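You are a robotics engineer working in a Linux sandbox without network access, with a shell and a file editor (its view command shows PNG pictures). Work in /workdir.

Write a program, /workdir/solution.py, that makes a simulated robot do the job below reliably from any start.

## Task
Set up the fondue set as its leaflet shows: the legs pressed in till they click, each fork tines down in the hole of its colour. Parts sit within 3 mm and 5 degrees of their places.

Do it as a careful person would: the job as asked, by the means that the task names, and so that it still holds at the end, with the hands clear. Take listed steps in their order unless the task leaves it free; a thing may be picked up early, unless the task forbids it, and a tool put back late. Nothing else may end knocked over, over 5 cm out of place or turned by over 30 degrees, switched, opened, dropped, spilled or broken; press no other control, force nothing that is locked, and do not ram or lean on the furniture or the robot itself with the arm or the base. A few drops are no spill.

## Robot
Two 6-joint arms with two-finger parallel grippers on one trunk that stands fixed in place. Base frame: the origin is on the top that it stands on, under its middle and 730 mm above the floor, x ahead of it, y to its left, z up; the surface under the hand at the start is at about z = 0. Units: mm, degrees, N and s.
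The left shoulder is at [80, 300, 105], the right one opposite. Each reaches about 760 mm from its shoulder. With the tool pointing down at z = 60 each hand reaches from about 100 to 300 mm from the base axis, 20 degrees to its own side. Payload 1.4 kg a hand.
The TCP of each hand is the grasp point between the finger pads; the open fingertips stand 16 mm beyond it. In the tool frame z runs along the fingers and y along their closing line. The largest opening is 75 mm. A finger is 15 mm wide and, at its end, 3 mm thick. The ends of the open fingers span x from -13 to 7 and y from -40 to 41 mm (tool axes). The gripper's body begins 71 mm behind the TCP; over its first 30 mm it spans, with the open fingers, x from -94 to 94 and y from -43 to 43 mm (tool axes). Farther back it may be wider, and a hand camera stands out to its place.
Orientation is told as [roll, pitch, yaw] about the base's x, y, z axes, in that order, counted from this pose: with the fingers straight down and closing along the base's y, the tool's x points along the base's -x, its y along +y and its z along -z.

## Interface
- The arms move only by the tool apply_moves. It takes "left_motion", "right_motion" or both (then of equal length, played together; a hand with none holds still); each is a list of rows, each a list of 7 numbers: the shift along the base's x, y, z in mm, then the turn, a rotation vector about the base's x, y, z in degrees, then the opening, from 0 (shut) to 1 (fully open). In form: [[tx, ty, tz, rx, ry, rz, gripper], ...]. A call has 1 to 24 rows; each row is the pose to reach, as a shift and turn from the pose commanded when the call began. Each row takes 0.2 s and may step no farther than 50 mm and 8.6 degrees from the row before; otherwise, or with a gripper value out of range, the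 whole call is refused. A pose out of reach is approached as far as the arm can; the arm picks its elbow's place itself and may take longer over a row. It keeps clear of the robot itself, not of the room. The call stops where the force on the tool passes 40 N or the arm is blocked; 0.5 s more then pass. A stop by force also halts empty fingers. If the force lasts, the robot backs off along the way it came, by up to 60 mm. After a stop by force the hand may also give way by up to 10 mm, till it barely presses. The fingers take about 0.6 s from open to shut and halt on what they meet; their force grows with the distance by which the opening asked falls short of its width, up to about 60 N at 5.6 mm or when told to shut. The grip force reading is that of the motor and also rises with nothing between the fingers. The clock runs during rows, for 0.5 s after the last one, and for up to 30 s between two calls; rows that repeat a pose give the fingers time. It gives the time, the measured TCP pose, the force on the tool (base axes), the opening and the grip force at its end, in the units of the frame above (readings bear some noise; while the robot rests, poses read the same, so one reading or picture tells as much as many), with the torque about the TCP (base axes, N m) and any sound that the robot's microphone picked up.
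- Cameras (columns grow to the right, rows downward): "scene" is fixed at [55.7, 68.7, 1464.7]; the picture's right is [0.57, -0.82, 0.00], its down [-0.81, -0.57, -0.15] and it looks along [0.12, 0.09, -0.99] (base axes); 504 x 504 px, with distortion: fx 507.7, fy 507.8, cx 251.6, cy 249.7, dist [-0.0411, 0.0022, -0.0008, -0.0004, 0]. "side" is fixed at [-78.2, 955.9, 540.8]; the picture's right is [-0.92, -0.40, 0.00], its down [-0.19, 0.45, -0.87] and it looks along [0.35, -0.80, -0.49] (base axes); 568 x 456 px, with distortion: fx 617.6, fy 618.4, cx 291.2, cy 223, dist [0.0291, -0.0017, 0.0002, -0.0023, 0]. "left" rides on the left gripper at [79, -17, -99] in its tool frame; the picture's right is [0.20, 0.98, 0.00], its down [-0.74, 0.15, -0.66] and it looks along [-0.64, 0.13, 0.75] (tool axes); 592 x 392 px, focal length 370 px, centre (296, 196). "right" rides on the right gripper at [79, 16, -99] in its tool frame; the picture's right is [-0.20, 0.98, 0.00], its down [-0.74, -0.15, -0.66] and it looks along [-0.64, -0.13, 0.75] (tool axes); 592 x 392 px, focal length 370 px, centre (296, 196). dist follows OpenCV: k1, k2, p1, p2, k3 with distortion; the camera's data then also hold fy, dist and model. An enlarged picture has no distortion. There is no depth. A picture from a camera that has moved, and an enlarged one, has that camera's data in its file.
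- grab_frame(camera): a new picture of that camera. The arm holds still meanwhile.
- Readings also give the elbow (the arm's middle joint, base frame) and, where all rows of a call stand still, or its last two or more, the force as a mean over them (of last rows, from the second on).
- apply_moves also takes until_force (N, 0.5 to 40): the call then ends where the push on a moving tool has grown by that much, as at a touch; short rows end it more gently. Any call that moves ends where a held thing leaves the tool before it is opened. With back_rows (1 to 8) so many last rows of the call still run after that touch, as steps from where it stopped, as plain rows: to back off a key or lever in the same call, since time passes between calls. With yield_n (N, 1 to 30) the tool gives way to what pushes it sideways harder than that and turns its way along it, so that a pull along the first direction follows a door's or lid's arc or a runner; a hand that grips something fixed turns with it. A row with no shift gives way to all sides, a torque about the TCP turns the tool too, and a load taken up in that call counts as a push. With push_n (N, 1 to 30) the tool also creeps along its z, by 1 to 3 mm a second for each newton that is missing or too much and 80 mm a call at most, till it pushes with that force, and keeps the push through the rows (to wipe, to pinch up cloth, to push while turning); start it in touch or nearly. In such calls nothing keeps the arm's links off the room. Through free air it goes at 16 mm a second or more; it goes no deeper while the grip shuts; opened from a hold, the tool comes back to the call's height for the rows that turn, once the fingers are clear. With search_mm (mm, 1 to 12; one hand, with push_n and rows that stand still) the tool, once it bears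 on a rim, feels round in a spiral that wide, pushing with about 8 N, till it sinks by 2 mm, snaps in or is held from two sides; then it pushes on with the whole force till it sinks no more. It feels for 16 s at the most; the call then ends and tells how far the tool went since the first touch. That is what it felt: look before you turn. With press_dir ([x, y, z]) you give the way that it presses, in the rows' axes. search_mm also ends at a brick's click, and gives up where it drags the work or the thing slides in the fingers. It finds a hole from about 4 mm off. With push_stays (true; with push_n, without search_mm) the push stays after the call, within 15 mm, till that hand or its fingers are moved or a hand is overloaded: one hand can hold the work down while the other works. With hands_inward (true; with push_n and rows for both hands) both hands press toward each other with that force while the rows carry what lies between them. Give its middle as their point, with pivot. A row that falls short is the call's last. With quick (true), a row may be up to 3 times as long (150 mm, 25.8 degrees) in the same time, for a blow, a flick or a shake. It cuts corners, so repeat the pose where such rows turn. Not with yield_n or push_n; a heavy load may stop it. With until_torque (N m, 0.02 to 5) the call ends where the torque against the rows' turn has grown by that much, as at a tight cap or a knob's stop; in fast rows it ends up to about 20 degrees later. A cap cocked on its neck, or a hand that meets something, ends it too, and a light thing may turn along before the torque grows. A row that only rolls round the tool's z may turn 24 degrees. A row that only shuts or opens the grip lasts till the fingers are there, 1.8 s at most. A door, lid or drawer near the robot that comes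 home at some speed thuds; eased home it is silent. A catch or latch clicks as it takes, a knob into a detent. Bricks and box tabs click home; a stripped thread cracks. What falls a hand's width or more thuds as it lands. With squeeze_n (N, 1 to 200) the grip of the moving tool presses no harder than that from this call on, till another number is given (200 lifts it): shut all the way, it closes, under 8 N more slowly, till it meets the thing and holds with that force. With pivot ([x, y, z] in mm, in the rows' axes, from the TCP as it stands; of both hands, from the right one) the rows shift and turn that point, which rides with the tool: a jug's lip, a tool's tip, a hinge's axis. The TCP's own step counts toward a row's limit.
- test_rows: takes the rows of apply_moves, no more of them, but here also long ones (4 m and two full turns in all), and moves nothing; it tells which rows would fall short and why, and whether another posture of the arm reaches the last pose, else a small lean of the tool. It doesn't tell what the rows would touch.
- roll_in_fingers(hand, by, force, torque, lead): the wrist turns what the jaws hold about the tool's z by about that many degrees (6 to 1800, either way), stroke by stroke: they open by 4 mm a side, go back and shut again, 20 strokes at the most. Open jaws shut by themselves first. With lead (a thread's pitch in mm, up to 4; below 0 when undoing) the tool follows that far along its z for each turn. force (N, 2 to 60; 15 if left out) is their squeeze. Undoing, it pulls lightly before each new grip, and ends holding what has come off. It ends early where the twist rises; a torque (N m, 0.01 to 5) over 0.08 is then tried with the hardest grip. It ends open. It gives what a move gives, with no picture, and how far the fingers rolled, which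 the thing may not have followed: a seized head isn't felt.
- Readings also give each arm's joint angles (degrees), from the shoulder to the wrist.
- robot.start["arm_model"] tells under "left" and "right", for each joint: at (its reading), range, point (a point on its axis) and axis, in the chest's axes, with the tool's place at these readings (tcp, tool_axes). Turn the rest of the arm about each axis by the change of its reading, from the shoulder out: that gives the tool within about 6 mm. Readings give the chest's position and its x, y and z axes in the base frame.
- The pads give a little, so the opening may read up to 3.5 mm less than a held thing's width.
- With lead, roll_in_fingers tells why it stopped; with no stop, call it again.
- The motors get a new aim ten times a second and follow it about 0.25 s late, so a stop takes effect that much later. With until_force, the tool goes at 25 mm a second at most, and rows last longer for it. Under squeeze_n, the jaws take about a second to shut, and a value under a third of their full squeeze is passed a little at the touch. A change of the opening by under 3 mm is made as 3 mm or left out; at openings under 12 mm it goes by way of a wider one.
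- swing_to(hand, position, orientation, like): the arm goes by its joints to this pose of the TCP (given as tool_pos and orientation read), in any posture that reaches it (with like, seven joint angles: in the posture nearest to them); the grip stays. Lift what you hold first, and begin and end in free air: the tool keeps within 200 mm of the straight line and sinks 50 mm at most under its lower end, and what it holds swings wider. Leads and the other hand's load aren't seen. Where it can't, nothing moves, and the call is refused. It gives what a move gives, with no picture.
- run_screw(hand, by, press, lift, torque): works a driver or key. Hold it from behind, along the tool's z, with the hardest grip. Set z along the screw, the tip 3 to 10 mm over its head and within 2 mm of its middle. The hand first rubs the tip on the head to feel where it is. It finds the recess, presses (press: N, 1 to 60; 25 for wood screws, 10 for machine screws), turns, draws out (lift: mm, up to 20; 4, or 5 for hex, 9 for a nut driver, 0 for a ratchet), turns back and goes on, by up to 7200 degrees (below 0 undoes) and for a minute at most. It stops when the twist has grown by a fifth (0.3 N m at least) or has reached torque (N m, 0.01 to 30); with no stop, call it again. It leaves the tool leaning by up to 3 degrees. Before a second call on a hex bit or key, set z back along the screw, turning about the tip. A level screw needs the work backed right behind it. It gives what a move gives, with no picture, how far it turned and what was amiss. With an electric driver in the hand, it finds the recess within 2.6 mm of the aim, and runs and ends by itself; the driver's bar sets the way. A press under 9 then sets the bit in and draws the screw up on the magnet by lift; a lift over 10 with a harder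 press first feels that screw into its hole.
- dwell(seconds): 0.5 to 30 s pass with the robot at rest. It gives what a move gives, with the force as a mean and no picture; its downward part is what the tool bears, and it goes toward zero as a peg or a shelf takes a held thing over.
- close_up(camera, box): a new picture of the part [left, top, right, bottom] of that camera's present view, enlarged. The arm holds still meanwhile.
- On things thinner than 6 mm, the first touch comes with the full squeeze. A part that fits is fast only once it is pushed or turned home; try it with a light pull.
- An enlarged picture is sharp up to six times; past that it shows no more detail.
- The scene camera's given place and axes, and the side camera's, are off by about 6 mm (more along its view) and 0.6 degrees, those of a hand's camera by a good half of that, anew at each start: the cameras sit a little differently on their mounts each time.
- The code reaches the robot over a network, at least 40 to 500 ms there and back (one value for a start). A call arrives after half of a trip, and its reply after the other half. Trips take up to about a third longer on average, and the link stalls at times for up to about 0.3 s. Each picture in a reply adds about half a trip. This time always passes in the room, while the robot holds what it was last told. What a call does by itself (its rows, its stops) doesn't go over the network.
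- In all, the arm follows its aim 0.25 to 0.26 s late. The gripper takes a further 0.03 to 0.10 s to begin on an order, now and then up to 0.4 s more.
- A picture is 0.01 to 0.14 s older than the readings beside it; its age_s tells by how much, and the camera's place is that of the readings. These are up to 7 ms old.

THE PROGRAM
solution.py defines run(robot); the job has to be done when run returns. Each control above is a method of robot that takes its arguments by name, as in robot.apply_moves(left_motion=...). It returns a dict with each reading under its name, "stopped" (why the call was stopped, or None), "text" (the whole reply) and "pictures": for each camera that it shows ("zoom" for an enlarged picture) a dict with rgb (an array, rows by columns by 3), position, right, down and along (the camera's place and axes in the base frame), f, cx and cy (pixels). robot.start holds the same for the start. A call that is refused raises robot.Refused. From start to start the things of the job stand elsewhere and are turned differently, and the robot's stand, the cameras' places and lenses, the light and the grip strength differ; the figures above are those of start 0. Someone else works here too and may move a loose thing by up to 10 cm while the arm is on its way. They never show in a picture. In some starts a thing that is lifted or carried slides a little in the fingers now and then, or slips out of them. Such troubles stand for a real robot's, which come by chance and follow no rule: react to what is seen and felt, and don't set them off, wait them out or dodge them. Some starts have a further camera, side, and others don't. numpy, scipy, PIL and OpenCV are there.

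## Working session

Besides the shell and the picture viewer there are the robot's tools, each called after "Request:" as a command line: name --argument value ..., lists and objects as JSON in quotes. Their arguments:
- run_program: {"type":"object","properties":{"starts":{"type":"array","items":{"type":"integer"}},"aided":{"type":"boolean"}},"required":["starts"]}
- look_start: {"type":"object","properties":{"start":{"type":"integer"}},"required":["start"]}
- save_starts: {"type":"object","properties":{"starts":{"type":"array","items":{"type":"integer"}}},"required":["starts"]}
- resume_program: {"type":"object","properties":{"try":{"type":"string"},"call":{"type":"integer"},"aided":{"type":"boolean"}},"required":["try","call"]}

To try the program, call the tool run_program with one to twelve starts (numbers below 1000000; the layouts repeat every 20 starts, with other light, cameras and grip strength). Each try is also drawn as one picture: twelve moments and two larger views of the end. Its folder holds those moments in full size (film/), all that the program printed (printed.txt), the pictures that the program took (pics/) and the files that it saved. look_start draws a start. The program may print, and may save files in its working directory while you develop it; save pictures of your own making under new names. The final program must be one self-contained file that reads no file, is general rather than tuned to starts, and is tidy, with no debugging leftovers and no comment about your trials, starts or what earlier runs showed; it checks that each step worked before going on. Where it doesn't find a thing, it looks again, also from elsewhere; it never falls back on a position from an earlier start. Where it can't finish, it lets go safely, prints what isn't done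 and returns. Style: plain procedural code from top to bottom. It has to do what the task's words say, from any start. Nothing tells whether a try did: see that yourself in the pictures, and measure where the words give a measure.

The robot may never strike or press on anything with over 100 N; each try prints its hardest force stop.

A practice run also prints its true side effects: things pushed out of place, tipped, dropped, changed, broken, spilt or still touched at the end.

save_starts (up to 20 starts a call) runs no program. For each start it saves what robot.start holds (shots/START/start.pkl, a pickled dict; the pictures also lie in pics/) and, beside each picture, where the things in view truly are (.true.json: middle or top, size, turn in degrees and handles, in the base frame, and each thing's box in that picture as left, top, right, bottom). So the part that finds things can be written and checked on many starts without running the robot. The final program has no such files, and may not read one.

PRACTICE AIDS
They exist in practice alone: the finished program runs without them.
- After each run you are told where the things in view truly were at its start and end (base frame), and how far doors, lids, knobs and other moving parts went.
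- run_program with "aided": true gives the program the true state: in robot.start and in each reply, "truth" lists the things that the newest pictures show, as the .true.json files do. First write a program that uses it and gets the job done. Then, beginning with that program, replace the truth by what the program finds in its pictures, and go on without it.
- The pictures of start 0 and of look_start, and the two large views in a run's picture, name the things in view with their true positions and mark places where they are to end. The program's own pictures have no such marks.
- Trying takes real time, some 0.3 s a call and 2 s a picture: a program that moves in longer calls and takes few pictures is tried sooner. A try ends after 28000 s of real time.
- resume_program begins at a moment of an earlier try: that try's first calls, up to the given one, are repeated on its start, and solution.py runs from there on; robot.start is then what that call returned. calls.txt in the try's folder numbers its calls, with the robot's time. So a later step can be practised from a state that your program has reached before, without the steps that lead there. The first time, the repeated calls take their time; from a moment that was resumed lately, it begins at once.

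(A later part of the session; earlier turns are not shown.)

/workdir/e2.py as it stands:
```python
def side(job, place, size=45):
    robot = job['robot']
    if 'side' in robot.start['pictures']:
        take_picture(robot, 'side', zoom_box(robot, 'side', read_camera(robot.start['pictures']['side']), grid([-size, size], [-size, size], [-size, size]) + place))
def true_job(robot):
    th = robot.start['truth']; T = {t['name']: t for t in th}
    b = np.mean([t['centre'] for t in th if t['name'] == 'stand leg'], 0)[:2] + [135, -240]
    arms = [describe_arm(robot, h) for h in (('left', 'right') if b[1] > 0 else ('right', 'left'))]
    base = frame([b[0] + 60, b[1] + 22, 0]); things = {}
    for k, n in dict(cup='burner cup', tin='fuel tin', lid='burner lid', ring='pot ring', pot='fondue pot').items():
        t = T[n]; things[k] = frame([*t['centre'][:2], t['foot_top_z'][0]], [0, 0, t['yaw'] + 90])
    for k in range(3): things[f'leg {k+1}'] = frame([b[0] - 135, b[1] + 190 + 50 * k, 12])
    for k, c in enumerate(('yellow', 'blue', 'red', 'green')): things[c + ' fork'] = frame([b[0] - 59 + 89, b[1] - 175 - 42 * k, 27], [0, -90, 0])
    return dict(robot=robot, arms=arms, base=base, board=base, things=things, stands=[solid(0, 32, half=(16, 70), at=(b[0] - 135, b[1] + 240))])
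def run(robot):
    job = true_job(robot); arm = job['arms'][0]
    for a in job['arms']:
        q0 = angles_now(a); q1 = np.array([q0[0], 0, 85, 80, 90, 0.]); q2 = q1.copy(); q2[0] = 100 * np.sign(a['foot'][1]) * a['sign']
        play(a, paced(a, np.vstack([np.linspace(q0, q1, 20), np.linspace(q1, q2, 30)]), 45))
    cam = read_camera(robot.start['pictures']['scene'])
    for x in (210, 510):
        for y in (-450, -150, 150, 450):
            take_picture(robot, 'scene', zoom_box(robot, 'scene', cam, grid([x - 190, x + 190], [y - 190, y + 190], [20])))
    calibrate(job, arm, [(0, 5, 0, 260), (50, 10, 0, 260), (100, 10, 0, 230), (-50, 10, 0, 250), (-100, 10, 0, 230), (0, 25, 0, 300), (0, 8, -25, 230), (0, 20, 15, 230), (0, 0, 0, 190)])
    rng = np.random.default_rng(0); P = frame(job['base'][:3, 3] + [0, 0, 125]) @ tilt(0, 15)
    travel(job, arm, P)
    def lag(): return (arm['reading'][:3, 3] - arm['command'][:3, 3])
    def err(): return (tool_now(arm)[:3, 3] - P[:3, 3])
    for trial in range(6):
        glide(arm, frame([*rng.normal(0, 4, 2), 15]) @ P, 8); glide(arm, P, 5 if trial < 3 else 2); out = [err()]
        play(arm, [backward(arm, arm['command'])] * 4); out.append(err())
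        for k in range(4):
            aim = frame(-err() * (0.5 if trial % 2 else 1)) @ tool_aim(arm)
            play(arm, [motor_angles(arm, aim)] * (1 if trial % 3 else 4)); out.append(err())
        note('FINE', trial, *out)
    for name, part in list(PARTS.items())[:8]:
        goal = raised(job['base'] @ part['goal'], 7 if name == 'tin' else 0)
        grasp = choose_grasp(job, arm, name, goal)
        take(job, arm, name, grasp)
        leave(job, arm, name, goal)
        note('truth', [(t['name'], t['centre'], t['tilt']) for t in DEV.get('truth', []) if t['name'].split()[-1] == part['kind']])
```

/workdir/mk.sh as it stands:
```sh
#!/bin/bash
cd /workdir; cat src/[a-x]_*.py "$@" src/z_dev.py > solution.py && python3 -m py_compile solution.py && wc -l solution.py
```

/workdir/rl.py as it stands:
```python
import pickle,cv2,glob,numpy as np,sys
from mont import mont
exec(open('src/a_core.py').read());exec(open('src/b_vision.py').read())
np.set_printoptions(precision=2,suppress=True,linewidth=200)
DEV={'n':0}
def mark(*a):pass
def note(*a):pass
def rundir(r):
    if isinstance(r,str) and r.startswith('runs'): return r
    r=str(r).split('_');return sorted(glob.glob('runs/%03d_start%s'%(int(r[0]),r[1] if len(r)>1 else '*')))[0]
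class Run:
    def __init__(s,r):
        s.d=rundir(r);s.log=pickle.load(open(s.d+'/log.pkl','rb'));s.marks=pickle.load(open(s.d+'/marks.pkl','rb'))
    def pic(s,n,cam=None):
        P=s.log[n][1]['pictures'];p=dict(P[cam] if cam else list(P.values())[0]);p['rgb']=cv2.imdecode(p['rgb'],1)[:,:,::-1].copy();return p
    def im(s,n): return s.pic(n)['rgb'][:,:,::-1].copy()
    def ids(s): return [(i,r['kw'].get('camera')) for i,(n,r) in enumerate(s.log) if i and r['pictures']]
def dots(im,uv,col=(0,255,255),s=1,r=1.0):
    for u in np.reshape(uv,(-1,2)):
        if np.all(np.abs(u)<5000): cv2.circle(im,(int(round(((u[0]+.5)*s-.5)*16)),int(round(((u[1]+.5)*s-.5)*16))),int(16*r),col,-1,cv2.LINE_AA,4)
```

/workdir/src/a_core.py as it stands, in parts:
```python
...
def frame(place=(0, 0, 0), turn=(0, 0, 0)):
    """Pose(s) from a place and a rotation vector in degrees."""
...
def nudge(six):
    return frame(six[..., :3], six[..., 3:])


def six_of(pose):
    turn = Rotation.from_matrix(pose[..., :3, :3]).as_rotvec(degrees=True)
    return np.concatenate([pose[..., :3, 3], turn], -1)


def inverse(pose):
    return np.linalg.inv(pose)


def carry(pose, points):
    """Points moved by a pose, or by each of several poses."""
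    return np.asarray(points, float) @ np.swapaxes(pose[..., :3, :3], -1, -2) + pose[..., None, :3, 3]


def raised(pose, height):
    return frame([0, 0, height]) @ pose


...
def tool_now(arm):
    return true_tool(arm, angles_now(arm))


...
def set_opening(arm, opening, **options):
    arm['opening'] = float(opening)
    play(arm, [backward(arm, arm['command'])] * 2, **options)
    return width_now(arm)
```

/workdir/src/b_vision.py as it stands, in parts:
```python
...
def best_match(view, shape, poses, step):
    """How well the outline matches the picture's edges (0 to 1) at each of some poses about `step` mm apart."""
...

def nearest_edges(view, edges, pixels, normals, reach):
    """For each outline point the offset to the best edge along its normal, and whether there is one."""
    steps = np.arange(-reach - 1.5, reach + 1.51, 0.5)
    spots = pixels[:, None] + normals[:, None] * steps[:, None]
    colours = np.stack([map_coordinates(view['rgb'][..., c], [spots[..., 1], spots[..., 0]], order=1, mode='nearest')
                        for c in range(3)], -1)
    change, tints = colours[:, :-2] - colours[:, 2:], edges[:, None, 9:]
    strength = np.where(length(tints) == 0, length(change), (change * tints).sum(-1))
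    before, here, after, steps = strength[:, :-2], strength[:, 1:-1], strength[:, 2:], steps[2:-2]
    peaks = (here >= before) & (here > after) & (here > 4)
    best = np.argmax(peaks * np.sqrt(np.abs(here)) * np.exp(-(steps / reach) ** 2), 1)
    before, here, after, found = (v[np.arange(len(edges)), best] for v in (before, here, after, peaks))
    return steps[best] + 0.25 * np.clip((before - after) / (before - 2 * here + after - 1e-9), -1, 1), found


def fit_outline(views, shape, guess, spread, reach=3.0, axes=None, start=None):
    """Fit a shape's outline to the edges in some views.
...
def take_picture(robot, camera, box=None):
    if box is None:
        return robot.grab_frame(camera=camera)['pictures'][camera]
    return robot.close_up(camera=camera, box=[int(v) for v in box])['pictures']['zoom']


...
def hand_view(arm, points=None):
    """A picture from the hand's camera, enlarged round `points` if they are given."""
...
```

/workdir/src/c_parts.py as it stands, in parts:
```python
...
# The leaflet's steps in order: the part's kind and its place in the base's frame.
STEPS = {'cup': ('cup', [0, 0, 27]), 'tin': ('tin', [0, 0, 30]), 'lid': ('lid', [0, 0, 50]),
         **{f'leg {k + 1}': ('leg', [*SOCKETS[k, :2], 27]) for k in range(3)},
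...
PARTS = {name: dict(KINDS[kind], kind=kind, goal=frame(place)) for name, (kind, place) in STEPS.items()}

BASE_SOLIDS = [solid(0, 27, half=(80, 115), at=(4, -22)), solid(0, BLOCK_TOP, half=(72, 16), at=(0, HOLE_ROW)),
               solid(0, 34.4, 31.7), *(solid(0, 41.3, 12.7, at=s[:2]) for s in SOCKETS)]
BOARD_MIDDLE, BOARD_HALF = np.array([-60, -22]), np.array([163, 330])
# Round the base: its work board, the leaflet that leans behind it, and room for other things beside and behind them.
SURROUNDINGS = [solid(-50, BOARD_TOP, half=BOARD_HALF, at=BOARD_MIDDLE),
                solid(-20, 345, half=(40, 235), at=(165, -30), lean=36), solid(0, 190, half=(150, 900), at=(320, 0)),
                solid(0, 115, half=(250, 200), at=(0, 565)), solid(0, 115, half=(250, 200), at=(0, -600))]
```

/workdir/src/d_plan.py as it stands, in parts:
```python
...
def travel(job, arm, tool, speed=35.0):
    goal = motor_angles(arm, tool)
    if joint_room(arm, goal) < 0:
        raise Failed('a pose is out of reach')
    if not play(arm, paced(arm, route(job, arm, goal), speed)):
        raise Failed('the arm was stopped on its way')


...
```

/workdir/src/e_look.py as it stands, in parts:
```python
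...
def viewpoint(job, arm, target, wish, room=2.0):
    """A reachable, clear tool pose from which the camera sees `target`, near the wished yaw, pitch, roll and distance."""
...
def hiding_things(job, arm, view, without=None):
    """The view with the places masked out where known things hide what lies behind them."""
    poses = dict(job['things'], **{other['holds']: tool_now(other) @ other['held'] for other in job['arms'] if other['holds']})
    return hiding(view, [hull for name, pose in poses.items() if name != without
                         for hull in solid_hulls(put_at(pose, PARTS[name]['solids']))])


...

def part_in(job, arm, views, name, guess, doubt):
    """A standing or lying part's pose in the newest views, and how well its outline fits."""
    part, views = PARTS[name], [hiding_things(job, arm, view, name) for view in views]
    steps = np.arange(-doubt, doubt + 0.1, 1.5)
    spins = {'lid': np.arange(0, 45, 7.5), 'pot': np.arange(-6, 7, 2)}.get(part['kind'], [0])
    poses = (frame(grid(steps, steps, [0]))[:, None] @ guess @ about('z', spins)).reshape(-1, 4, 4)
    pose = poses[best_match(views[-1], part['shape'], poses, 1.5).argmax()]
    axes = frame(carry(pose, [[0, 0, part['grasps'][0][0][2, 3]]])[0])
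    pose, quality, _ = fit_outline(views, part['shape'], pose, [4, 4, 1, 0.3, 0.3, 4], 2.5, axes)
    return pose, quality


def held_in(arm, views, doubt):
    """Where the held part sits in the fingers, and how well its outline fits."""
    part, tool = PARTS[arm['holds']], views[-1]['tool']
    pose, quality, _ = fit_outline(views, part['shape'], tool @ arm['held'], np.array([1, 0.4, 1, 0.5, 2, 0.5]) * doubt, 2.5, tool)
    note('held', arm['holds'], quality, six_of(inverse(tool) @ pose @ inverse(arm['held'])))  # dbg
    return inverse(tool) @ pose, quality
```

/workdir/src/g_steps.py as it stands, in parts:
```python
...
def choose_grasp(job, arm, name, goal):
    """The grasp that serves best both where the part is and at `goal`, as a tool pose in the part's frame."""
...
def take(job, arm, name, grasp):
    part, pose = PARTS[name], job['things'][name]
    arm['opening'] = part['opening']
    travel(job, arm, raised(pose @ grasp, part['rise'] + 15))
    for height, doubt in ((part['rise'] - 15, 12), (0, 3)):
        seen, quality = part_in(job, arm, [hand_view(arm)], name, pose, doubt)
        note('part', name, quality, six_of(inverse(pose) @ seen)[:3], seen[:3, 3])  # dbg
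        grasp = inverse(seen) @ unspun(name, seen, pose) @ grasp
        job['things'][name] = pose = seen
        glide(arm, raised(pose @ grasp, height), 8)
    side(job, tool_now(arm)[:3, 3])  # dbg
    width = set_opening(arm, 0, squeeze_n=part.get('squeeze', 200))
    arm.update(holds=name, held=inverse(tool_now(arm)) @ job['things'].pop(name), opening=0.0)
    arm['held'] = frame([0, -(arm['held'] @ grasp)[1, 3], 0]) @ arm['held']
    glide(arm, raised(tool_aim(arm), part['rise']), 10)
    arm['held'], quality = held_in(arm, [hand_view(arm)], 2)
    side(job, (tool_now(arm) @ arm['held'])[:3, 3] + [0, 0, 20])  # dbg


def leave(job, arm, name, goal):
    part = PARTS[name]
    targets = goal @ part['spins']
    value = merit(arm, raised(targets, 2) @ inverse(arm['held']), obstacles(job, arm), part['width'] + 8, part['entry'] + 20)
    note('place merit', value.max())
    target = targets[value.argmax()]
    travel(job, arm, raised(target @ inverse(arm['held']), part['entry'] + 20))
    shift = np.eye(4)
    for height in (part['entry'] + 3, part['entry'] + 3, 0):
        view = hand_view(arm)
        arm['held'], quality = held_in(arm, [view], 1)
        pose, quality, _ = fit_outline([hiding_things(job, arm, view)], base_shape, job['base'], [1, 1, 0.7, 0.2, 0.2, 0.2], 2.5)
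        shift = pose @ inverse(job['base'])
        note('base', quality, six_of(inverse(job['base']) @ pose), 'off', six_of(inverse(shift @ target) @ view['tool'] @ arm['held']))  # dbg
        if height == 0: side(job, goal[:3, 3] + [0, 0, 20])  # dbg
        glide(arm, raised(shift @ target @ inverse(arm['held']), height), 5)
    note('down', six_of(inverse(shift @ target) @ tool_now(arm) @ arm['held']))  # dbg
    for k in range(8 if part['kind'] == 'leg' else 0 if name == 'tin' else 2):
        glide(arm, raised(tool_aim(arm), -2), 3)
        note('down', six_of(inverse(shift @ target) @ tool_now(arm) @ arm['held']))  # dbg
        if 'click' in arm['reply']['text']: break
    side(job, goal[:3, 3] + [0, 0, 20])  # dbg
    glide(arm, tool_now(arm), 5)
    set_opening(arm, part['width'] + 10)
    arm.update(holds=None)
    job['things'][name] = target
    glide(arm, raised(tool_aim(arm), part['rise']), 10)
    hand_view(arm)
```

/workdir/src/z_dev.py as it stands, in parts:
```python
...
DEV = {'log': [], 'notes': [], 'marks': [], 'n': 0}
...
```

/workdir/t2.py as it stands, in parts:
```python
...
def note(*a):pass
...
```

```bash
cd /workdir; grep -v " play \| route " runs/008_start0/notes.txt | sed 's/np.int64//g' | cut -c1-200
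```

```text
[12] calibrate left (0, 5, 0, 260) 0.99 [ 3.5  -0.06  2.19 -0.67 -0.88 -1.35]
[14] calibrate left (50, 10, 0, 260) 0.99 [ 0.82 -1.76  0.12 -0.12 -0.13  0.12]
[16] calibrate left (100, 10, 0, 230) 0.98 [-1.02 -0.02  0.17 -0.09  0.02  0.1 ]
[19] calibrate left (-50, 10, 0, 250) 0.99 [ 0.26 -1.06  0.08 -0.   -0.03 -0.08]
[21] calibrate left (-100, 10, 0, 230) 0.99 [ 0.63  0.05 -0.18 -0.02  0.17 -0.29]
[23] calibrate left (0, 25, 0, 300) 0.94 [ 0.14  0.75  0.51 -0.22  0.06  0.17]
[25] calibrate left (0, 8, -25, 230) 1.00 [-0.89  0.32  0.3  -0.02 -0.18  0.08]
[27] calibrate left (0, 20, 15, 230) 0.94 [-0.85 -0.59 -0.13 -0.02  0.06 -0.08]
[29] calibrate left (0, 0, 0, 190) 0.95 [-0.32  1.    0.23 -0.05  0.07  0.03]
[29] fit [-0.13 -0.02 -0.24  1.51  0.16  1.17  4.22 -2.99 -5.28  0.27 -0.09  0.   -0.72  1.71 -0.27 -0.14 -0.01  0.  ] [0.71 1.09 0.44 0.26 0.28 0.71]
[37] FINE 0 [-0.75  0.34  0.06] [-0.75  0.15  0.16] [ 0.05  0.05 -0.74] [ 0.25 -0.06  0.25] [0.25 0.04 0.15] [0.25 0.05 0.15]
[44] FINE 1 [-0.66  0.83  0.07] [-0.65  0.83 -0.03] [-0.35  0.44  0.07] [-0.35  0.44  0.07] [0.05 0.14 0.27] [0.05 0.15 0.26]
[51] FINE 2 [0.14 0.44 0.47] [0.54 0.54 0.66] [-0.65  0.25 -0.93] [0.25 0.05 0.25] [0.35 0.05 0.35] [-0.85 -0.34 -0.94]
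[58] FINE 3 [0.44 0.14 0.27] [0.44 0.05 0.27] [0.34 0.05 0.27] [0.34 0.05 0.27] [-0.36  0.14  0.17] [-0.36  0.14  0.17]
[65] FINE 4 [-0.16  0.63  1.16] [-0.26  0.63  1.16] [ 0.15  0.25 -0.54] [ 0.15  0.05 -0.54] [ 0.16 -0.74 -0.15] [-0.35 -0.15 -0.25]
[72] FINE 5 [-0.56  0.54  0.36] [-0.66  0.64  0.36] [-0.46  1.03  0.36] [0.24 0.83 0.46] [ 0.55 -0.05  0.45] [ 0.45 -0.05 -0.34]
[72] grasp cup ((1), (0)) 0.93 0.99
[74] part cup 0.66 [-0.03 -2.02  0.09] [215.45 367.05  10.09]
[76] part cup 0.49 [ 1.52 -0.25 -0.95] [216.85 366.42   9.14]
[81] held cup 0.55 [ 0.27  0.24  0.04 -0.02  0.25 -0.  ]
[82] place merit 0.99
[84] held cup 0.50 [ 0.12  0.   -0.23 -0.12  0.24  0.01]
[84] base 0.83 [-0.3  -0.52 -0.13  0.08  0.   -0.23] off [ 0.13  1.58 30.42 -0.09  0.08 -0.03]
[86] held cup 0.51 [ 0.19 -0.04 -0.34  0.05 -0.03 -0.  ]
[86] base 0.78 [-0.18 -0.5  -0.03  0.13 -0.1  -0.22] off [ 0.32  0.2  12.92 -0.21  0.18 -0.1 ]
[88] held cup 0.50 [ 0.05  0.02 -0.09 -0.02  0.04  0.  ]
[88] base 0.79 [ 0.15 -0.09  0.04  0.09 -0.12 -0.2 ] off [ 0.71  0.23 12.74 -0.17  0.25 -0.08]
[90] down [-0.56  1.25  0.26  0.04  0.05  0.17]
[91] down [-0.72  0.72 -0.25  0.05 -0.05  0.07]
[92] down [-0.79  1.11 -0.65  0.05 -0.05  0.17]
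[97] truth [('burner cup', [379.0, 266.0, 42.0], 0)]
[97] grasp tin ((14), (0)) 0.99 0.99
[99] part tin 0.63 [ 2.04  2.81 -0.39] [249.82 255.53   9.61]
[101] part tin 0.62 [-0.04  0.15 -0.09] [249.93 255.43   9.52]
[106] held tin 0.71 [-0.42  0.16  1.56 -0.28 -0.86  0.02]
[107] place merit 0.99
[109] held tin 0.71 [-0.08 -0.04  0.12  0.02 -0.05 -0.  ]
[109] base 0.95 [-0.14  0.96  0.04 -0.01  0.02  0.01] off [ 0.15  1.92 47.61  0.05  0.11 -0.21]
[111] held tin 0.68 [-0.05 -0.01  0.07 -0.    0.01  0.  ]
[111] base 0.86 [ 0.03  1.17  0.3  -0.02  0.04 -0.  ] off [-0.15  1.19 31.14 -0.12 -0.05 -0.08]
[113] held tin 0.68 [ 0.01 -0.01 -0.03  0.08  0.05 -0.01]
[113] base 0.91 [ 0.13  0.99  0.14 -0.03  0.02 -0.03] off [-0.7   0.48 31.14 -0.13 -0.14  0.05]
[115] down [ 0.59 -1.07  1.   -0.12 -0.1  -0.08]
[120] truth [('fuel tin', [380.0, 267.0, 47.0], 0)]
[120] grasp lid ((24), (6)) 0.99 0.63
[122] part lid 0.75 [-4.7  -2.89  0.05] [113.53  80.68   0.05]
[124] part lid 0.68 [-0.29  0.03  0.01] [113.3   80.51   0.07]
[129] held lid 0.67 [0.1  0.24 0.02 0.3  0.53 0.13]
[130] place merit 0.99
[131] Traceback (most recent call last):
  File "solution.py", line 974, in run
    _run(Spy(robot))
    ~~~~^^^^^^^^^^^^
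  File "solution.py", line 938, in run
    leave(job, arm, name, goal)
    ~~~~~^^^^^^^^^^^^^^^^^^^^^^
  File "solution.py", line 877, in leave
    travel(job, arm, raised(target @ inverse(arm['held']), part['entry'] + 20))
    ~~~~~~^^^^^^^^^^^^^^^^^^^^^^^^^^^^^^^^^^^^^^^^^^^^^^^^^^^^^^^^^^^^^^^^^^^^^
  File "solution.py", line 737, in travel
    raise Failed('the arm was stopped on its way')
<run_path>.Failed: the arm was stopped on its way
```

```bash
cd /workdir && sed -n '/^\[11[4-9]\]/p;/^\[12[0-9]\]/p;/^\[13[01]\] [pr]/p' runs/008_start0/notes.txt | cut -c1-420; sed -n '/^\[9[0-7]\] play/p' runs/008_start0/notes.txt | cut -c1-200; python3 show.py 8 3 0.9 113 114 116 120 122 124 126 129 130
```

```text
[115] play left 8 162.60 at [378.39 263.37  78.76] lag [-1.02  0.44  0.99] F [1.6, -0.5, 0.6] w 41.30 59.60  
[115] down [ 0.59 -1.07  1.   -0.12 -0.1  -0.08]
[117] play left 2 164.00 at [378.49 264.15  78.66] lag [ 0.1  0.8 -0.1] F [-0.3, 0.3, -0.3] w 41.30 60.10  
[118] play left 2 165.30 at [378.49 264.15  78.66] lag [ 0.1  0.8 -0.1] F [-0.9, -0.3, -0.2] w 53.00 0.10  
[119] play left 7 167.40 at [379.02 263.67 123.17] lag [ 0.62  0.3  -0.59] F [-0.6, 0.1, -1.6] w 53.00 0.20  
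[120] truth [('fuel tin', [380.0, 267.0, 47.0], 0)]
[120] grasp lid (np.int64(24), np.int64(6)) 0.99 0.63
[120] route 380.80 ends [40.23 49.49] tried 40.00 0.00 0.15
[121] play left 15 171.70 at [116.47  85.92  94.43] lag [ 1.16  1.39 -0.08] F [1.2, -3.0, 1.8] w 34.30 0.00  
[122] part lid 0.75 [-4.7  -2.89  0.05] [113.53  80.68   0.05]
[123] play left 6 174.10 at [114.33  79.74  65.17] lag [0.43 0.51 0.62] F [0.7, 0.3, 0.4] w 34.30 0.20  
[124] part lid 0.68 [-0.29  0.03  0.01] [113.3   80.51   0.07]
[125] play left 6 176.30 at [113.33  79.25  35.63] lag [-0.43  0.21  1.07] F [-0.6, -0.6, 1.7] w 34.30 0.00  
[127] play left 2 177.90 at [113.63  80.05  34.74] lag [-0.13  1.01  0.17] F [-0.2, 0.1, -0.2] w 14.40 60.20 {'squeeze_n': 200} 
[128] play left 7 180.00 at [114.99  79.23  78.98] lag [ 1.25  0.19 -0.58] F [0.7, -0.5, -2.3] w 14.40 60.40  
[129] held lid 0.67 [0.1  0.24 0.02 0.3  0.53 0.13]
[130] place merit 0.99
[130] route 412.18 ends [31.64 17.7 ] tried 40.00 0.00 0.15
[131] play left 14 183.20 at [262.42 112.39 141.27] lag [-119.58 -152.09   25.51] F [-2.8, 3.0, -1.8] w 0.00 44.20  stopped in row 7 (left hand): the held thing left the tool; the commanded pose is now the measured one
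[90] play left 4 134.80 at [380.03 262.9   54.81] lag [-0.31  1.32  0.25] F [6.5, 0.1, 1.1] w 49.90 59.80  
[91] play left 2 135.90 at [379.73 262.41  54.3 ] lag [-0.6   0.83  1.75] F [3.4, -0.4, 5.2] w 49.90 59.90  
[92] play left 2 137.00 at [379.74 262.81  53.9 ] lag [-0.59  1.24  3.35] F [2.4, 0.3, 8.3] w 49.90 59.40  
[94] play left 2 138.40 at [379.63 263.4   54.69] lag [-0.1  0.6  0.8] F [4.0, -0.8, 2.7] w 49.90 59.90  
[95] play left 2 140.20 at [379.63 263.    54.7 ] lag [-0.1  0.2  0.8] F [0.4, 0.7, 0.4] w 62.00 0.10  
[96] play left 7 142.30 at [380.57 263.4   98.33] lag [ 0.83  0.6  -0.57] F [-0.2, -0.3, -1.8] w 62.00 0.10  
[113, 114, 116, 120, 122, 124, 126, 129, 130]
```

View /workdir/v/a.png

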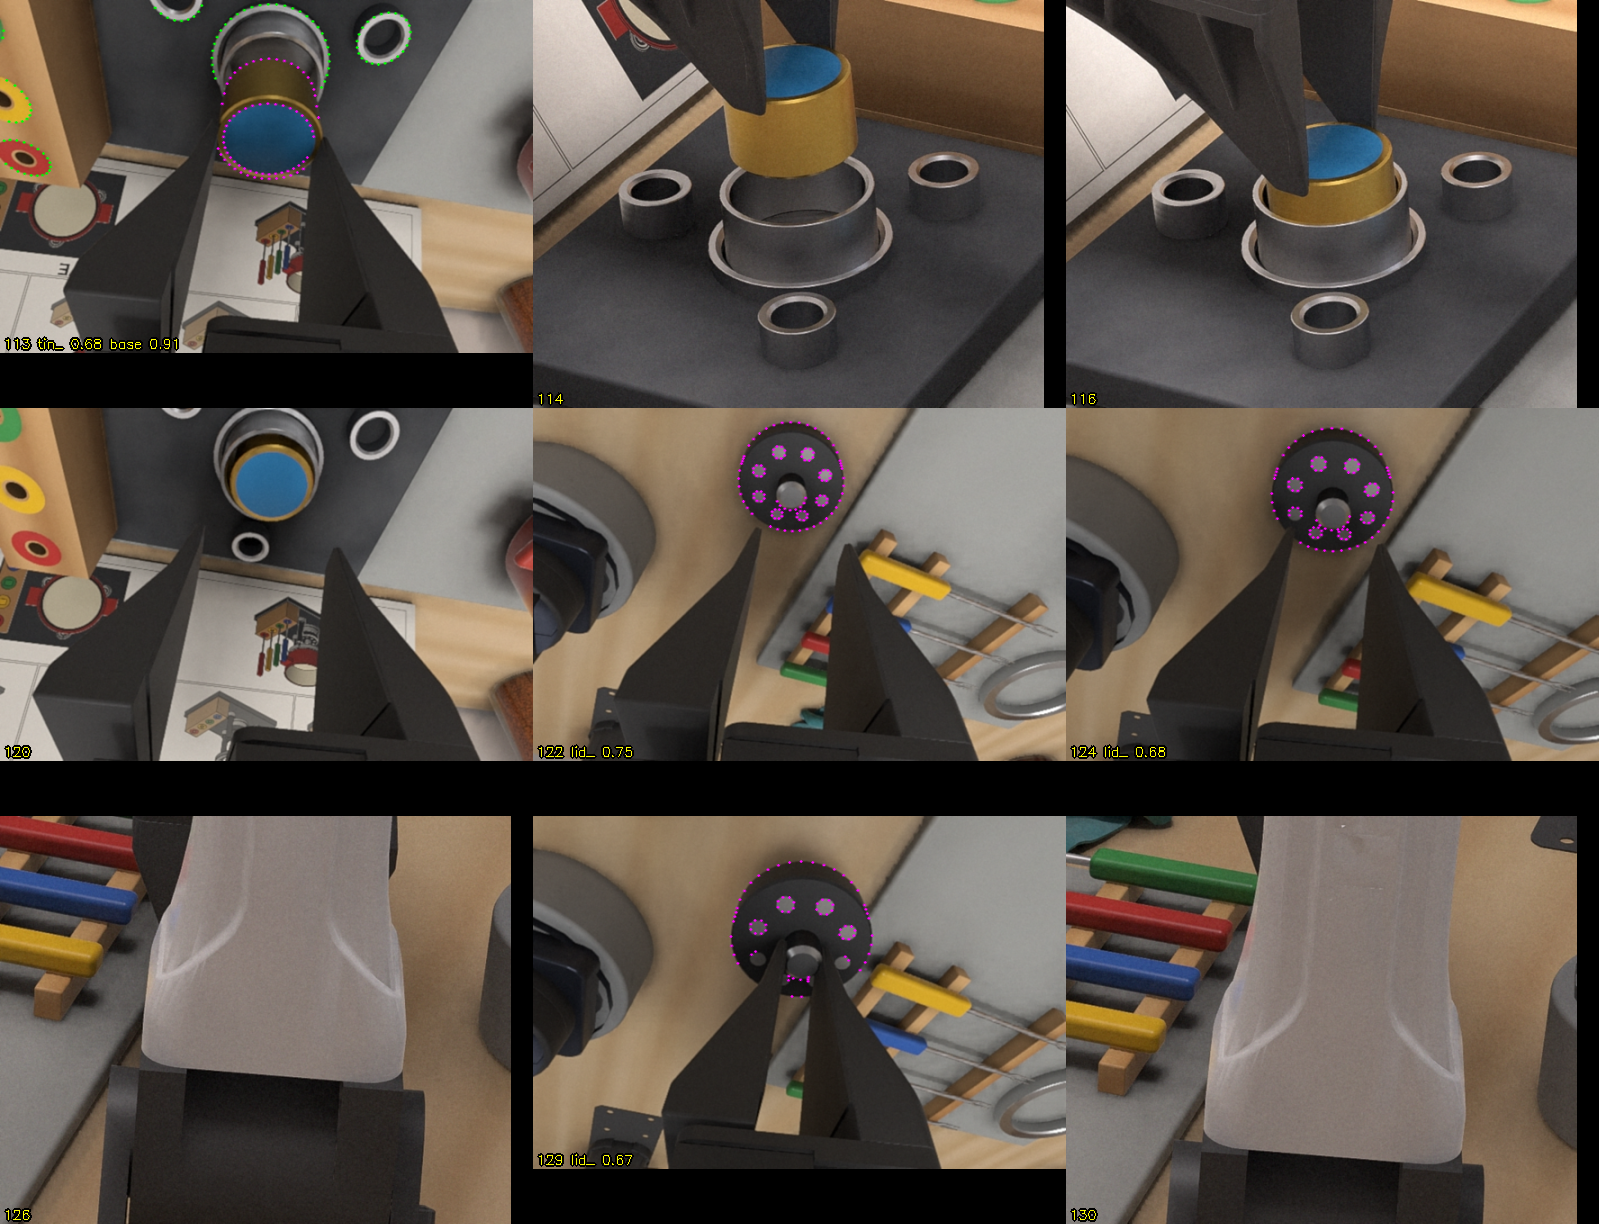

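```bash
cd /workdir && python3 - <<'E'
s=open('src/b_vision.py').read()
s=s.replace('''def nearest_edges(''','''def search_pose(views, shape, guess, spread, axes):
    """The best matching pose within `spread` (mm and degrees in `axes`) of a guess, found from coarse to fine."""
    random, spread, rest = np.random.default_rng(0), np.array(spread, float), inverse(axes) @ guess
    step = max(spread[:3].max() / 5, 1.2)
    sixes = random.uniform(-1, 1, (3000, 6)) * spread
    sixes[1500] = 0
    for share in (0.3, 0.18, 0.1, 0.05, 0):
        scores = np.mean([best_match(view, shape, axes @ nudge(sixes) @ rest, step) for view in views], 0)
        best = sixes[np.argsort(-scores)[:25]]
        sixes = np.clip(np.roll(np.tile(best, (40, 1)), 500, 0) + random.normal(0, share, (1000, 6)) * spread, -spread, spread)
        sixes[:25], step = best, max(step * 0.65, 0.7)
    return axes @ nudge(best[0]) @ rest, scores.max()


def nearest_edges(''')
open('src/b_vision.py','w').write(s)

s=open('src/c_parts.py').read()
s=s.replace("at=(4, -22)","at=(4, -25)").replace("np.array([-60, -22])","np.array([-60, -25])").replace("at=(165, -30)","at=(165, -35)")
s=s.replace("'cup', [0, 0, 27]","'cup', [0, 0, 27.5]").replace("'tin', [0, 0, 30]","'tin', [0, 0, 31.5]")
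open('src/c_parts.py','w').write(s)

s=open('src/e_look.py').read()
i=s.index("def part_in(");j=s.index("def held_in(")
s=s[:i]+'''def middle_of(name, pose):
    """Level axes in the middle of a part."""
    solids = PARTS[name]['solids']
    return frame(carry(pose, [[0, 0, max(high for *_, high in solids) / 2]])[0])


def part_in(job, arm, views, name, guess, spread):
    """A loose part's pose in some views, how well its outline matches, and how well it fits."""
    shape, views = PARTS[name]['shape'], [hiding_things(job, arm, view, name) for view in views]
    axes = middle_of(name, guess)
    pose, match = search_pose(views, shape, guess, spread, axes)
    pose, quality, _ = fit_outline(views, shape, guess, np.array(spread) / 2, 1.5, axes, pose)
    note('part', name, match, quality, six_of(inverse(axes) @ pose @ inverse(guess) @ axes), pose[:3, 3])  # dbg
    return pose, match, quality


def inspect(job, arm, name, guess):
    """Look at a part from two sides. Returns its pose, or None if it isn't near `guess`."""
    views, part = [], PARTS[name]
    for yaw in (-40, 40):
        tool = viewpoint(job, arm, middle_of(name, guess)[:3, 3], (yaw, 5, 0, part.get('distance', 210)), 20)
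        if tool is not None:
            travel(job, arm, tool)
            views.append(hand_view(arm))
    turn = {'lid': 23, 'pot': 8, 'fork': 5}.get(name.split()[-1], 0)
    lean = 18 if name in ('cup', 'tin', 'lid') else 3
    pose, match, quality = part_in(job, arm, views, name, guess, [12, 12, 10, lean, lean, turn])
    mark('inspect', (name, [(v['id'], v['pose'], v['tool']) for v in views], guess, pose))  # dbg
    return pose


'''+s[j:]
open('src/e_look.py','w').write(s)

s=open('src/g_steps.py').read()
s=s.replace('''    for height, doubt in ((part['rise'] - 15, 12), (0, 3)):
        seen, quality = part_in(job, arm, [hand_view(arm)], name, pose, doubt)
        note('part', name, quality, six_of(inverse(pose) @ seen)[:3], seen[:3, 3])  # dbg
''','''    for height in (part['rise'] - 15, 0):
        seen, match, quality = part_in(job, arm, [hand_view(arm)], name, pose, [3, 3, 0.7, 0.4, 0.4, 0.5])
''')
s=s.replace("    side(job, tool_now(arm)[:3, 3])  # dbg\n","")
s=s.replace("range(8 if part['kind'] == 'leg' else 0 if name == 'tin' else 2)","range(14 if part['kind'] == 'leg' else 0 if name == 'tin' else 4)")
s=s.replace("        if 'click' in arm['reply']['text']: break","        if 'click' in arm['reply']['text'] or (part['kind'] != 'leg' and (arm['reading'] - arm['command'])[2, 3] > 2): break")
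open('src/g_steps.py','w').write(s)

s=open('e2.py').read()
s=s.replace("b[1] + 22","b[1] + 25")
i=s.index("    rng = np.random")
s=s[:i]+'''    for name, part in list(PARTS.items())[:8]:
        goal = raised(job['base'] @ part['goal'], 5 if name == 'tin' else 0)
        for attempt in range(3):
            try:
                job['things'][name] = inspect(job, arm, name, job['things'][name])
                grasp = choose_grasp(job, arm, name, goal)
                take(job, arm, name, grasp)
                leave(job, arm, name, goal)
                break
            except Failed as why:
                note('FAILED', why); arm['holds'] = None; set_opening(arm, 40)
                take_picture(robot, 'scene')
                c = [t for t in DEV['truth'] if t['name'].split()[-1] == part['kind']][0]; note(c)
                job['things'][name] = frame([*c['centre'][:2], c['centre'][2] - c['size'][2] / 2])
        take_picture(robot, 'scene')
        note('truth', [(t['name'], t['centre'], t['tilt']) for t in DEV.get('truth', []) if t['name'].split()[-1] == part['kind']])
'''
open('e2.py','w').write(s)
E
./mk.sh e2.py
```

```text
1010 solution.py
```

Request:
run_program --starts '[20]' --aided true

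```text
start 20: the program ran to its end; ended at 391 s after 295 calls; force stops 1, the hardest at 40 N; side effects: none; picture: runs/009_start20/film.png
truly, at the start (base frame, mm): burner cup middle [216.0, 369.0, 24.0], turned -105.0 degrees; fuel tin middle [250.0, 259.0, 25.0], turned 123.0 degrees; burner lid middle [115.0, 86.0, 15.0], turned -47.0 degrees; pot ring middle [425.0, -5.0, 16.0], turned -90.0 degrees; fondue pot middle [389.0, 504.0, 41.0], turned -96.0 degrees; fondue fork middle [261.0, -19.0, 27.0], turned -90.0 degrees; fondue fork middle [261.0, 65.0, 27.0], turned -90.0 degrees; fondue fork middle [261.0, -61.0, 27.0], turned -90.0 degrees; fondue fork middle [261.0, 23.0, 27.0], turned -90.0 degrees; stand leg middle [185.0, 530.0, 60.0], turned -90.0 degrees; stand leg middle [185.0, 480.0, 60.0], turned -90.0 degrees; stand leg middle [185.0, 430.0, 60.0], turned -90.0 degrees; fondue base middle [384.0, 240.0, 45.0], turned -90.0 degrees; teal t-shirt middle [338.0, -211.0, 32.0], its own corners (two of the hem, then the upper outer ends) [[259.0, -215.0, 1.0], [331.0, -207.0, 1.0], [387.0, -309.0, 1.0], [283.0, -134.0, 1.0]], the middle of its top edge [422.0, -233.0, 5.0], 20% lying open; grey work board middle [320.0, 240.0, 16.0], turned -90.0 degrees; fondue set leaflet middle [598.0, 224.0, 133.0], turned -90.0 degrees
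truly, at the end (base frame, mm): burner cup middle [379.0, 265.0, 42.0], turned -101.0 degrees; fuel tin middle [380.0, 265.0, 47.0], turned 131.0 degrees; burner lid middle [378.0, 265.0, 64.0], turned 30.0 degrees; pot ring middle [379.0, 264.0, 116.0], turned -42.0 degrees; fondue pot middle [376.0, 268.0, 151.0], turned -93.0 degrees; fondue fork middle [261.0, -19.0, 27.0], turned -90.0 degrees; fondue fork middle [261.0, 65.0, 27.0], turned -90.0 degrees; fondue fork middle [261.0, -61.0, 27.0], turned -90.0 degrees; fondue fork middle [261.0, 23.0, 27.0], turned -90.0 degrees; stand leg middle [351.0, 215.0, 76.0], turned -160.0 degrees; stand leg middle [351.0, 315.0, 76.0], turned -150.0 degrees; stand leg middle [438.0, 265.0, 76.0], turned -144.0 degrees; fondue base middle [384.0, 240.0, 45.0], turned -90.0 degrees; grey work board middle [320.0, 240.0, 16.0], turned -90.0 degrees; fondue set leaflet middle [598.0, 224.0, 133.0], turned -90.0 degrees; lid middle [615.0, 660.0, 167.0], turned -90.0 degrees
```

```bash
cd /workdir; grep -v " play \| route \|calibrate" runs/009_start20/notes.txt | sed 's/np.int64//g' | cut -c1-200 | grep -v "held \|merit"
```

```text
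[29] fit [-0.01 -0.14 -0.52  1.84  0.18  1.26  5.18  1.22 -5.91  0.38 -0.13  0.    0.89 -0.24 -8.12  0.03  0.14  0.1 ] [0.76 1.04 0.39 0.51 0.61 0.93]
[33] part cup 0.67 0.60 [ 0.15  1.47 -0.17  0.62 -0.29  0.  ] [216.23 370.62   9.83]
[33] grasp cup ((1), (0)) 0.93 0.99
[35] part cup 0.72 0.44 [-0.42 -0.63  0.04  0.01 -0.05 -0.  ] [215.82 369.99   9.87]
[37] part cup 0.72 0.47 [ 0.01  0.11 -0.04 -0.   -0.02 -0.  ] [215.83 370.1    9.82]
[44] base 0.83 [ 0.38 -0.28  0.14  0.12  0.05 -0.16] off [-1.4  -2.32 29.27 -0.21 -0.35 -0.05]
[46] base 0.78 [ 0.68  0.4   0.29  0.15 -0.06 -0.03] off [ 0.44 -1.35 12.22 -0.05  0.05 -0.06]
[48] base 0.81 [ 0.57  0.45  0.16  0.13 -0.07 -0.05] off [ 0.46 -1.45 12.17 -0.06  0.1  -0.06]
[50] down [ 0.86  0.04  1.39  0.11 -0.14 -0.13]
[51] down [ 1.03 -0.72 -1.52  0.11 -0.14 -0.23]
[52] down [ 0.99 -0.22 -1.61  0.09 -0.04 -0.13]
[58] truth [('burner cup', [379.0, 264.0, 42.0], 0)]
[62] part tin 0.79 0.58 [-0.78 -0.03  0.52 -0.    2.04  0.  ] [248.69 258.97  10.53]
[62] grasp tin ((14), (0)) 0.99 0.99
[64] part tin 0.83 0.63 [-0.24 -0.09 -0.06  0.    0.03 -0.  ] [248.44 258.87  10.48]
[66] part tin 0.86 0.69 [ 0.1   0.04 -0.06  0.    0.02 -0.  ] [248.54 258.92  10.41]
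[73] base 0.94 [ 0.19  0.83  0.01 -0.01  0.06  0.04] off [-0.45  1.27 48.22 -0.11  0.27 -0.32]
[75] base 0.89 [ 0.41  0.74  0.32 -0.05  0.04  0.06] off [-0.41 -0.73 29.6  -0.16 -0.24  0.05]
[77] base 0.90 [ 0.45  0.79  0.27 -0.06  0.04  0.05] off [-0.38 -0.81 29.64 -0.17 -0.24  0.06]
[79] down [ 0.15 -0.55  0.31 -0.11  0.01 -0.06]
[85] truth [('fuel tin', [380.0, 265.0, 47.0], 0)]
[89] part lid 0.86 0.67 [-1.62 -0.76  2.95 -0.94  0.54  0.44] [113.24  85.     2.95]
[89] grasp lid ((24), (6)) 0.99 0.96
[91] part lid 0.99 0.71 [-0.69  0.25 -0.21 -0.01 -0.01 -0.08] [112.55  85.24   2.74]
[93] part lid 1.01 0.67 [ 0.55 -0.61 -0.21 -0.01 -0.02 -0.04] [113.1   84.63   2.52]
[100] base 0.93 [-0.27  0.54  0.02  0.03  0.08 -0.01] off [-1.24 -1.79 31.33 -0.16  0.08  0.04]
[102] base 0.90 [-0.07  0.72  0.41  0.01 -0.    0.02] off [ 0.68  0.86 14.39  0.11 -0.15  0.13]
[104] base 0.91 [-0.15  0.7   0.41  0.01 -0.    0.01] off [ 0.72  0.9  14.43  0.07 -0.16  0.16]
[106] down [ 1.04  0.43 -0.5  -0.05 -0.1   0.19]
[107] down [ 1.13  0.19 -1.01 -0.13 -0.05  0.19]
[108] down [ 0.77  0.55 -1.53 -0.22 -0.    0.19]
[114] truth [('burner lid', [378.0, 265.0, 64.0], 0)]
[118] part leg 1 0.59 0.48 [-0.84  1.4  -0.86  0.72  1.22  0.  ] [183.14 431.99  11.16]
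[118] grasp leg 1 ((5), (0)) 0.99 0.99
[120] part leg 1 0.60 0.49 [ 2.04  1.54  0.05 -0.05 -0.05  0.  ] [185.23 433.49  11.21]
[122] part leg 1 0.59 0.51 [ 1.22  1.63  0.07 -0.03 -0.03  0.  ] [186.47 435.1   11.28]
[129] base 0.95 [ 0.24  0.23  0.36  0.01 -0.05 -0.05] off [ 0.89  2.61 36.35  1.02 -0.69  0.11]
[131] base 1.00 [ 0.2  -0.18  0.3   0.04 -0.05 -0.09] off [-1.02  0.69 19.81  0.15  0.17  0.13]
[133] base 0.93 [ 0.08 -0.54  0.38  0.04 -0.05 -0.1 ] off [-1.26  0.35 19.5   0.08  0.21  0.13]
[135] down [0.25 1.62 0.28 0.29 0.06 0.13]
[136] down [-0.16  2.19 -0.13  0.44 -0.07  0.23]
[137] down [ 0.1   1.89 -0.73  0.52 -0.13  0.13]
[138] down [ 0.18  1.98 -1.35  0.74 -0.33  0.12]
[139] down [ 0.09  1.88 -1.75  0.67 -0.27  0.12]
[140] down [ 0.2   2.46 -2.76  0.89 -0.47  0.12]
[141] down [ 0.37  2.37 -3.06  0.97 -0.53  0.22]
[142] down [ 0.43  1.98 -3.47  1.05 -0.6   0.22]
[143] down [-0.62  1.98 -5.07  1.05 -0.59  0.32]
[144] down [-0.69  0.97 -5.77  0.97 -0.53  0.22]
[145] down [-0.61  0.93 -7.27  0.97 -0.53  0.22]
[146] down [-1.37  1.58 -8.16  0.98 -0.53  0.42]
[147] down [-0.59  1.13 -9.77  1.05 -0.59  0.32]
[148] down [ -0.34   0.67 -10.28   1.05  -0.59   0.32]
[149] down [ -0.25   0.91 -10.68   1.12  -0.66   0.22]
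[155] truth [('stand leg', [185.0, 530.0, 60.0], 0), ('stand leg', [185.0, 480.0, 60.0], 0), ('stand leg', [438.0, 265.0, 76.0], 0)]
[159] part leg 2 0.62 0.46 [-0.4   1.37  6.57  0.43  1.3   0.  ] [183.52 481.73  18.59]
[159] grasp leg 2 ((6), (0)) 0.99 0.99
[161] part leg 2 0.63 0.50 [ 1.32  1.43  0.03 -0.   -0.06 -0.  ] [184.9  483.15  18.61]
[163] part leg 2 0.62 0.50 [ 0.5   0.92  0.01 -0.   -0.02 -0.  ] [185.41 484.07  18.63]
[170] base 0.95 [ 0.29  0.05 -0.1   0.07 -0.03 -0.11] off [ 0.86  2.   35.    0.45 -0.74  0.3 ]
[172] base 0.87 [ 0.24 -0.23 -0.44  0.09 -0.02 -0.13] off [-0.01  0.96 20.64 -0.38  0.1  -0.05]
[174] base 0.84 [ 0.22 -0.25  0.04  0.07 -0.03 -0.15] off [ 0.    1.21 19.09 -0.08 -0.1  -0.01]
[176] down [ 0.56  0.78  4.74  0.36 -0.23 -0.21]
[177] down [ 0.77  1.22  3.92  0.58 -0.25 -0.2 ]
[178] down [ 0.94  1.31  3.4   0.75 -0.35 -0.2 ]
[179] down [-0.29  1.34  2.81  0.75 -0.35 -0.1 ]
[180] down [-0.43  0.14  1.2   0.67 -0.3  -0.2 ]
[181] down [-0.73  0.6  -0.2   0.75 -0.35 -0.2 ]
[182] down [-0.74  0.96 -1.22  1.01 -0.51 -0.2 ]
[183] down [-0.17  1.15 -2.53  1.09 -0.56 -0.3 ]
[184] down [-0.8   1.44 -3.33  1.17 -0.62 -0.3 ]
[185] down [-0.81  1.25 -5.23  1.17 -0.62 -0.3 ]
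[186] down [-0.27  2.39 -7.24  1.26 -0.67 -0.3 ]
[187] down [ 0.38  2.15 -8.84  1.26 -0.67 -0.4 ]
[188] down [  0.13   2.74 -10.53   1.17  -0.62  -0.4 ]
[189] down [  0.6    2.39 -13.04   1.17  -0.62  -0.5 ]
[190] down [  0.02   2.62 -15.73   1.09  -0.57  -0.4 ]
[196] truth [('stand leg', [185.0, 530.0, 60.0], 0), ('stand leg', [351.0, 315.0, 76.0], 0), ('stand leg', [438.0, 265.0, 76.0], 0)]
[200] part leg 3 0.60 0.53 [-0.4   2.04  0.81  1.35  0.39  0.  ] [184.27 533.16  12.83]
[200] grasp leg 3 ((6), (0)) 0.99 0.99
[202] part leg 3 0.65 0.51 [ 0.97 -0.49 -0.08  0.02  0.01  0.  ] [185.24 532.69  12.75]
[204] part leg 3 0.60 0.54 [ 0.37  0.35 -0.08  0.01 -0.01 -0.  ] [185.62 533.05  12.67]
[211] base 0.97 [-0.32 -0.65 -0.17 -0.07 -0.01 -0.03] off [-0.04  1.68 36.1   0.74 -0.79  0.03]
[213] base 0.97 [-0.4  -1.02  0.22 -0.02 -0.01 -0.12] off [-0.76  1.44 19.47  0.11 -0.15  0.1 ]
[215] base 0.96 [-0.36 -1.04  0.11 -0.03 -0.01 -0.1 ] off [-0.07  1.37 18.75  0.   -0.01  0.05]
[217] down [ 1.26  3.08 -0.04  0.49 -0.19  0.05]
[218] down [ 0.52  3.37 -1.33  0.49 -0.19  0.15]
[219] down [ 0.65  3.36 -1.84  0.58 -0.25  0.05]
[220] down [ 0.65  3.3  -2.45  0.66 -0.3   0.05]
[221] down [ 0.47  3.41 -2.86  0.78 -0.49  0.14]
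[222] down [ 0.17  2.71 -3.87  0.83 -0.4   0.05]
[223] down [ 0.59  2.07 -4.28  0.92 -0.45 -0.06]
[224] down [-0.52  1.   -5.56  0.66 -0.3   0.05]
[225] down [-1.33  1.09 -6.26  0.66 -0.3   0.05]
[226] down [-1.24  0.76 -7.56  0.66 -0.3   0.05]
[227] down [-0.78  0.61 -9.07  0.66 -0.3  -0.05]
[228] down [-0.78  0.55 -9.77  0.75 -0.35 -0.05]
[229] down [ -1.05   0.9  -10.28   0.83  -0.4    0.05]
[230] down [ -1.25   1.19 -10.67   0.83  -0.4    0.05]
[231] down [ 0.7   3.61 -6.62  1.64 -1.    0.03]
[237] truth [('stand leg', [351.0, 215.0, 76.0], 0), ('stand leg', [351.0, 315.0, 76.0], 0), ('stand leg', [438.0, 265.0, 76.0], 0)]
[241] part ring 0.54 0.48 [-1.18 -1.99 -0.11 -0.04  0.47 -0.  ] [423.77  -6.99   9.89]
[241] grasp ring ((30), (0)) 0.94 0.99
[243] part ring 0.70 0.75 [ 0.31 -0.21  0.01 -0.12 -0.02  0.  ] [424.09  -7.21   9.9 ]
[245] part ring 0.68 0.69 [ 0.75 -0.06  0.48 -0.19 -0.15  0.  ] [424.85  -7.29  10.38]
[252] base 0.96 [-0.06  0.78  0.17 -0.08 -0.    0.1 ] off [-3.95 -0.01 25.9   2.56  1.41 -0.48]
[254] base 0.92 [ 0.13  0.91  0.2  -0.09  0.01  0.09] off [-2.2   1.86 10.64  1.08  0.7  -0.16]
[256] base 0.95 [-0.    0.72  0.21 -0.07  0.01  0.1 ] off [-1.8   1.19 10.39  0.96  0.66 -0.16]
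[258] down [-0.56  0.4  -2.75  0.55  0.28 -0.35]
[259] down [-0.68  0.38 -3.16  0.46  0.23 -0.35]
[260] down [-1.01  0.15 -3.27  0.29  0.13 -0.35]
[261] down [-0.54  0.39 -3.76  0.29  0.13 -0.25]
[267] truth [('pot ring', [379.0, 264.0, 116.0], 0)]
[271] part pot 0.24 0.35 [-0.82  2.28  3.01  1.06 -0.72  1.82] [388.56 506.87  13.02]
[271] grasp pot ((0), (120)) 0.97 0.90
[273] part pot 0.28 0.55 [ 0.51  0.67  0.23 -0.09 -0.01 -0.02] [389.08 507.49  13.24]
[275] part pot 0.19 0.56 [ 0.05 -1.15 -0.07  0.    0.09  0.01] [389.07 506.34  13.17]
[282] base 0.12 [ 0.44 -0.78 -0.07  0.02  0.01  0.  ] off [-8.53  2.7  22.92 -0.19  2.55 -0.35]
[284] base 0.20 [ 0.32 -0.97 -0.14  0.02  0.    0.01] off [-7.85  1.8   8.44  0.14  1.92 -0.09]
[286] base 0.20 [ 0.52 -0.94 -0.1   0.02  0.01  0.  ] off [-7.53  1.76  8.29  0.25  1.92 -0.08]
[288] down [-6.89  3.37  2.05  0.18  0.72  0.2 ]
[289] down [-7.32  3.11  0.44  0.24  0.64  0.3 ]
[295] truth [('fondue pot', [376.0, 268.0, 151.0], 6)]
```

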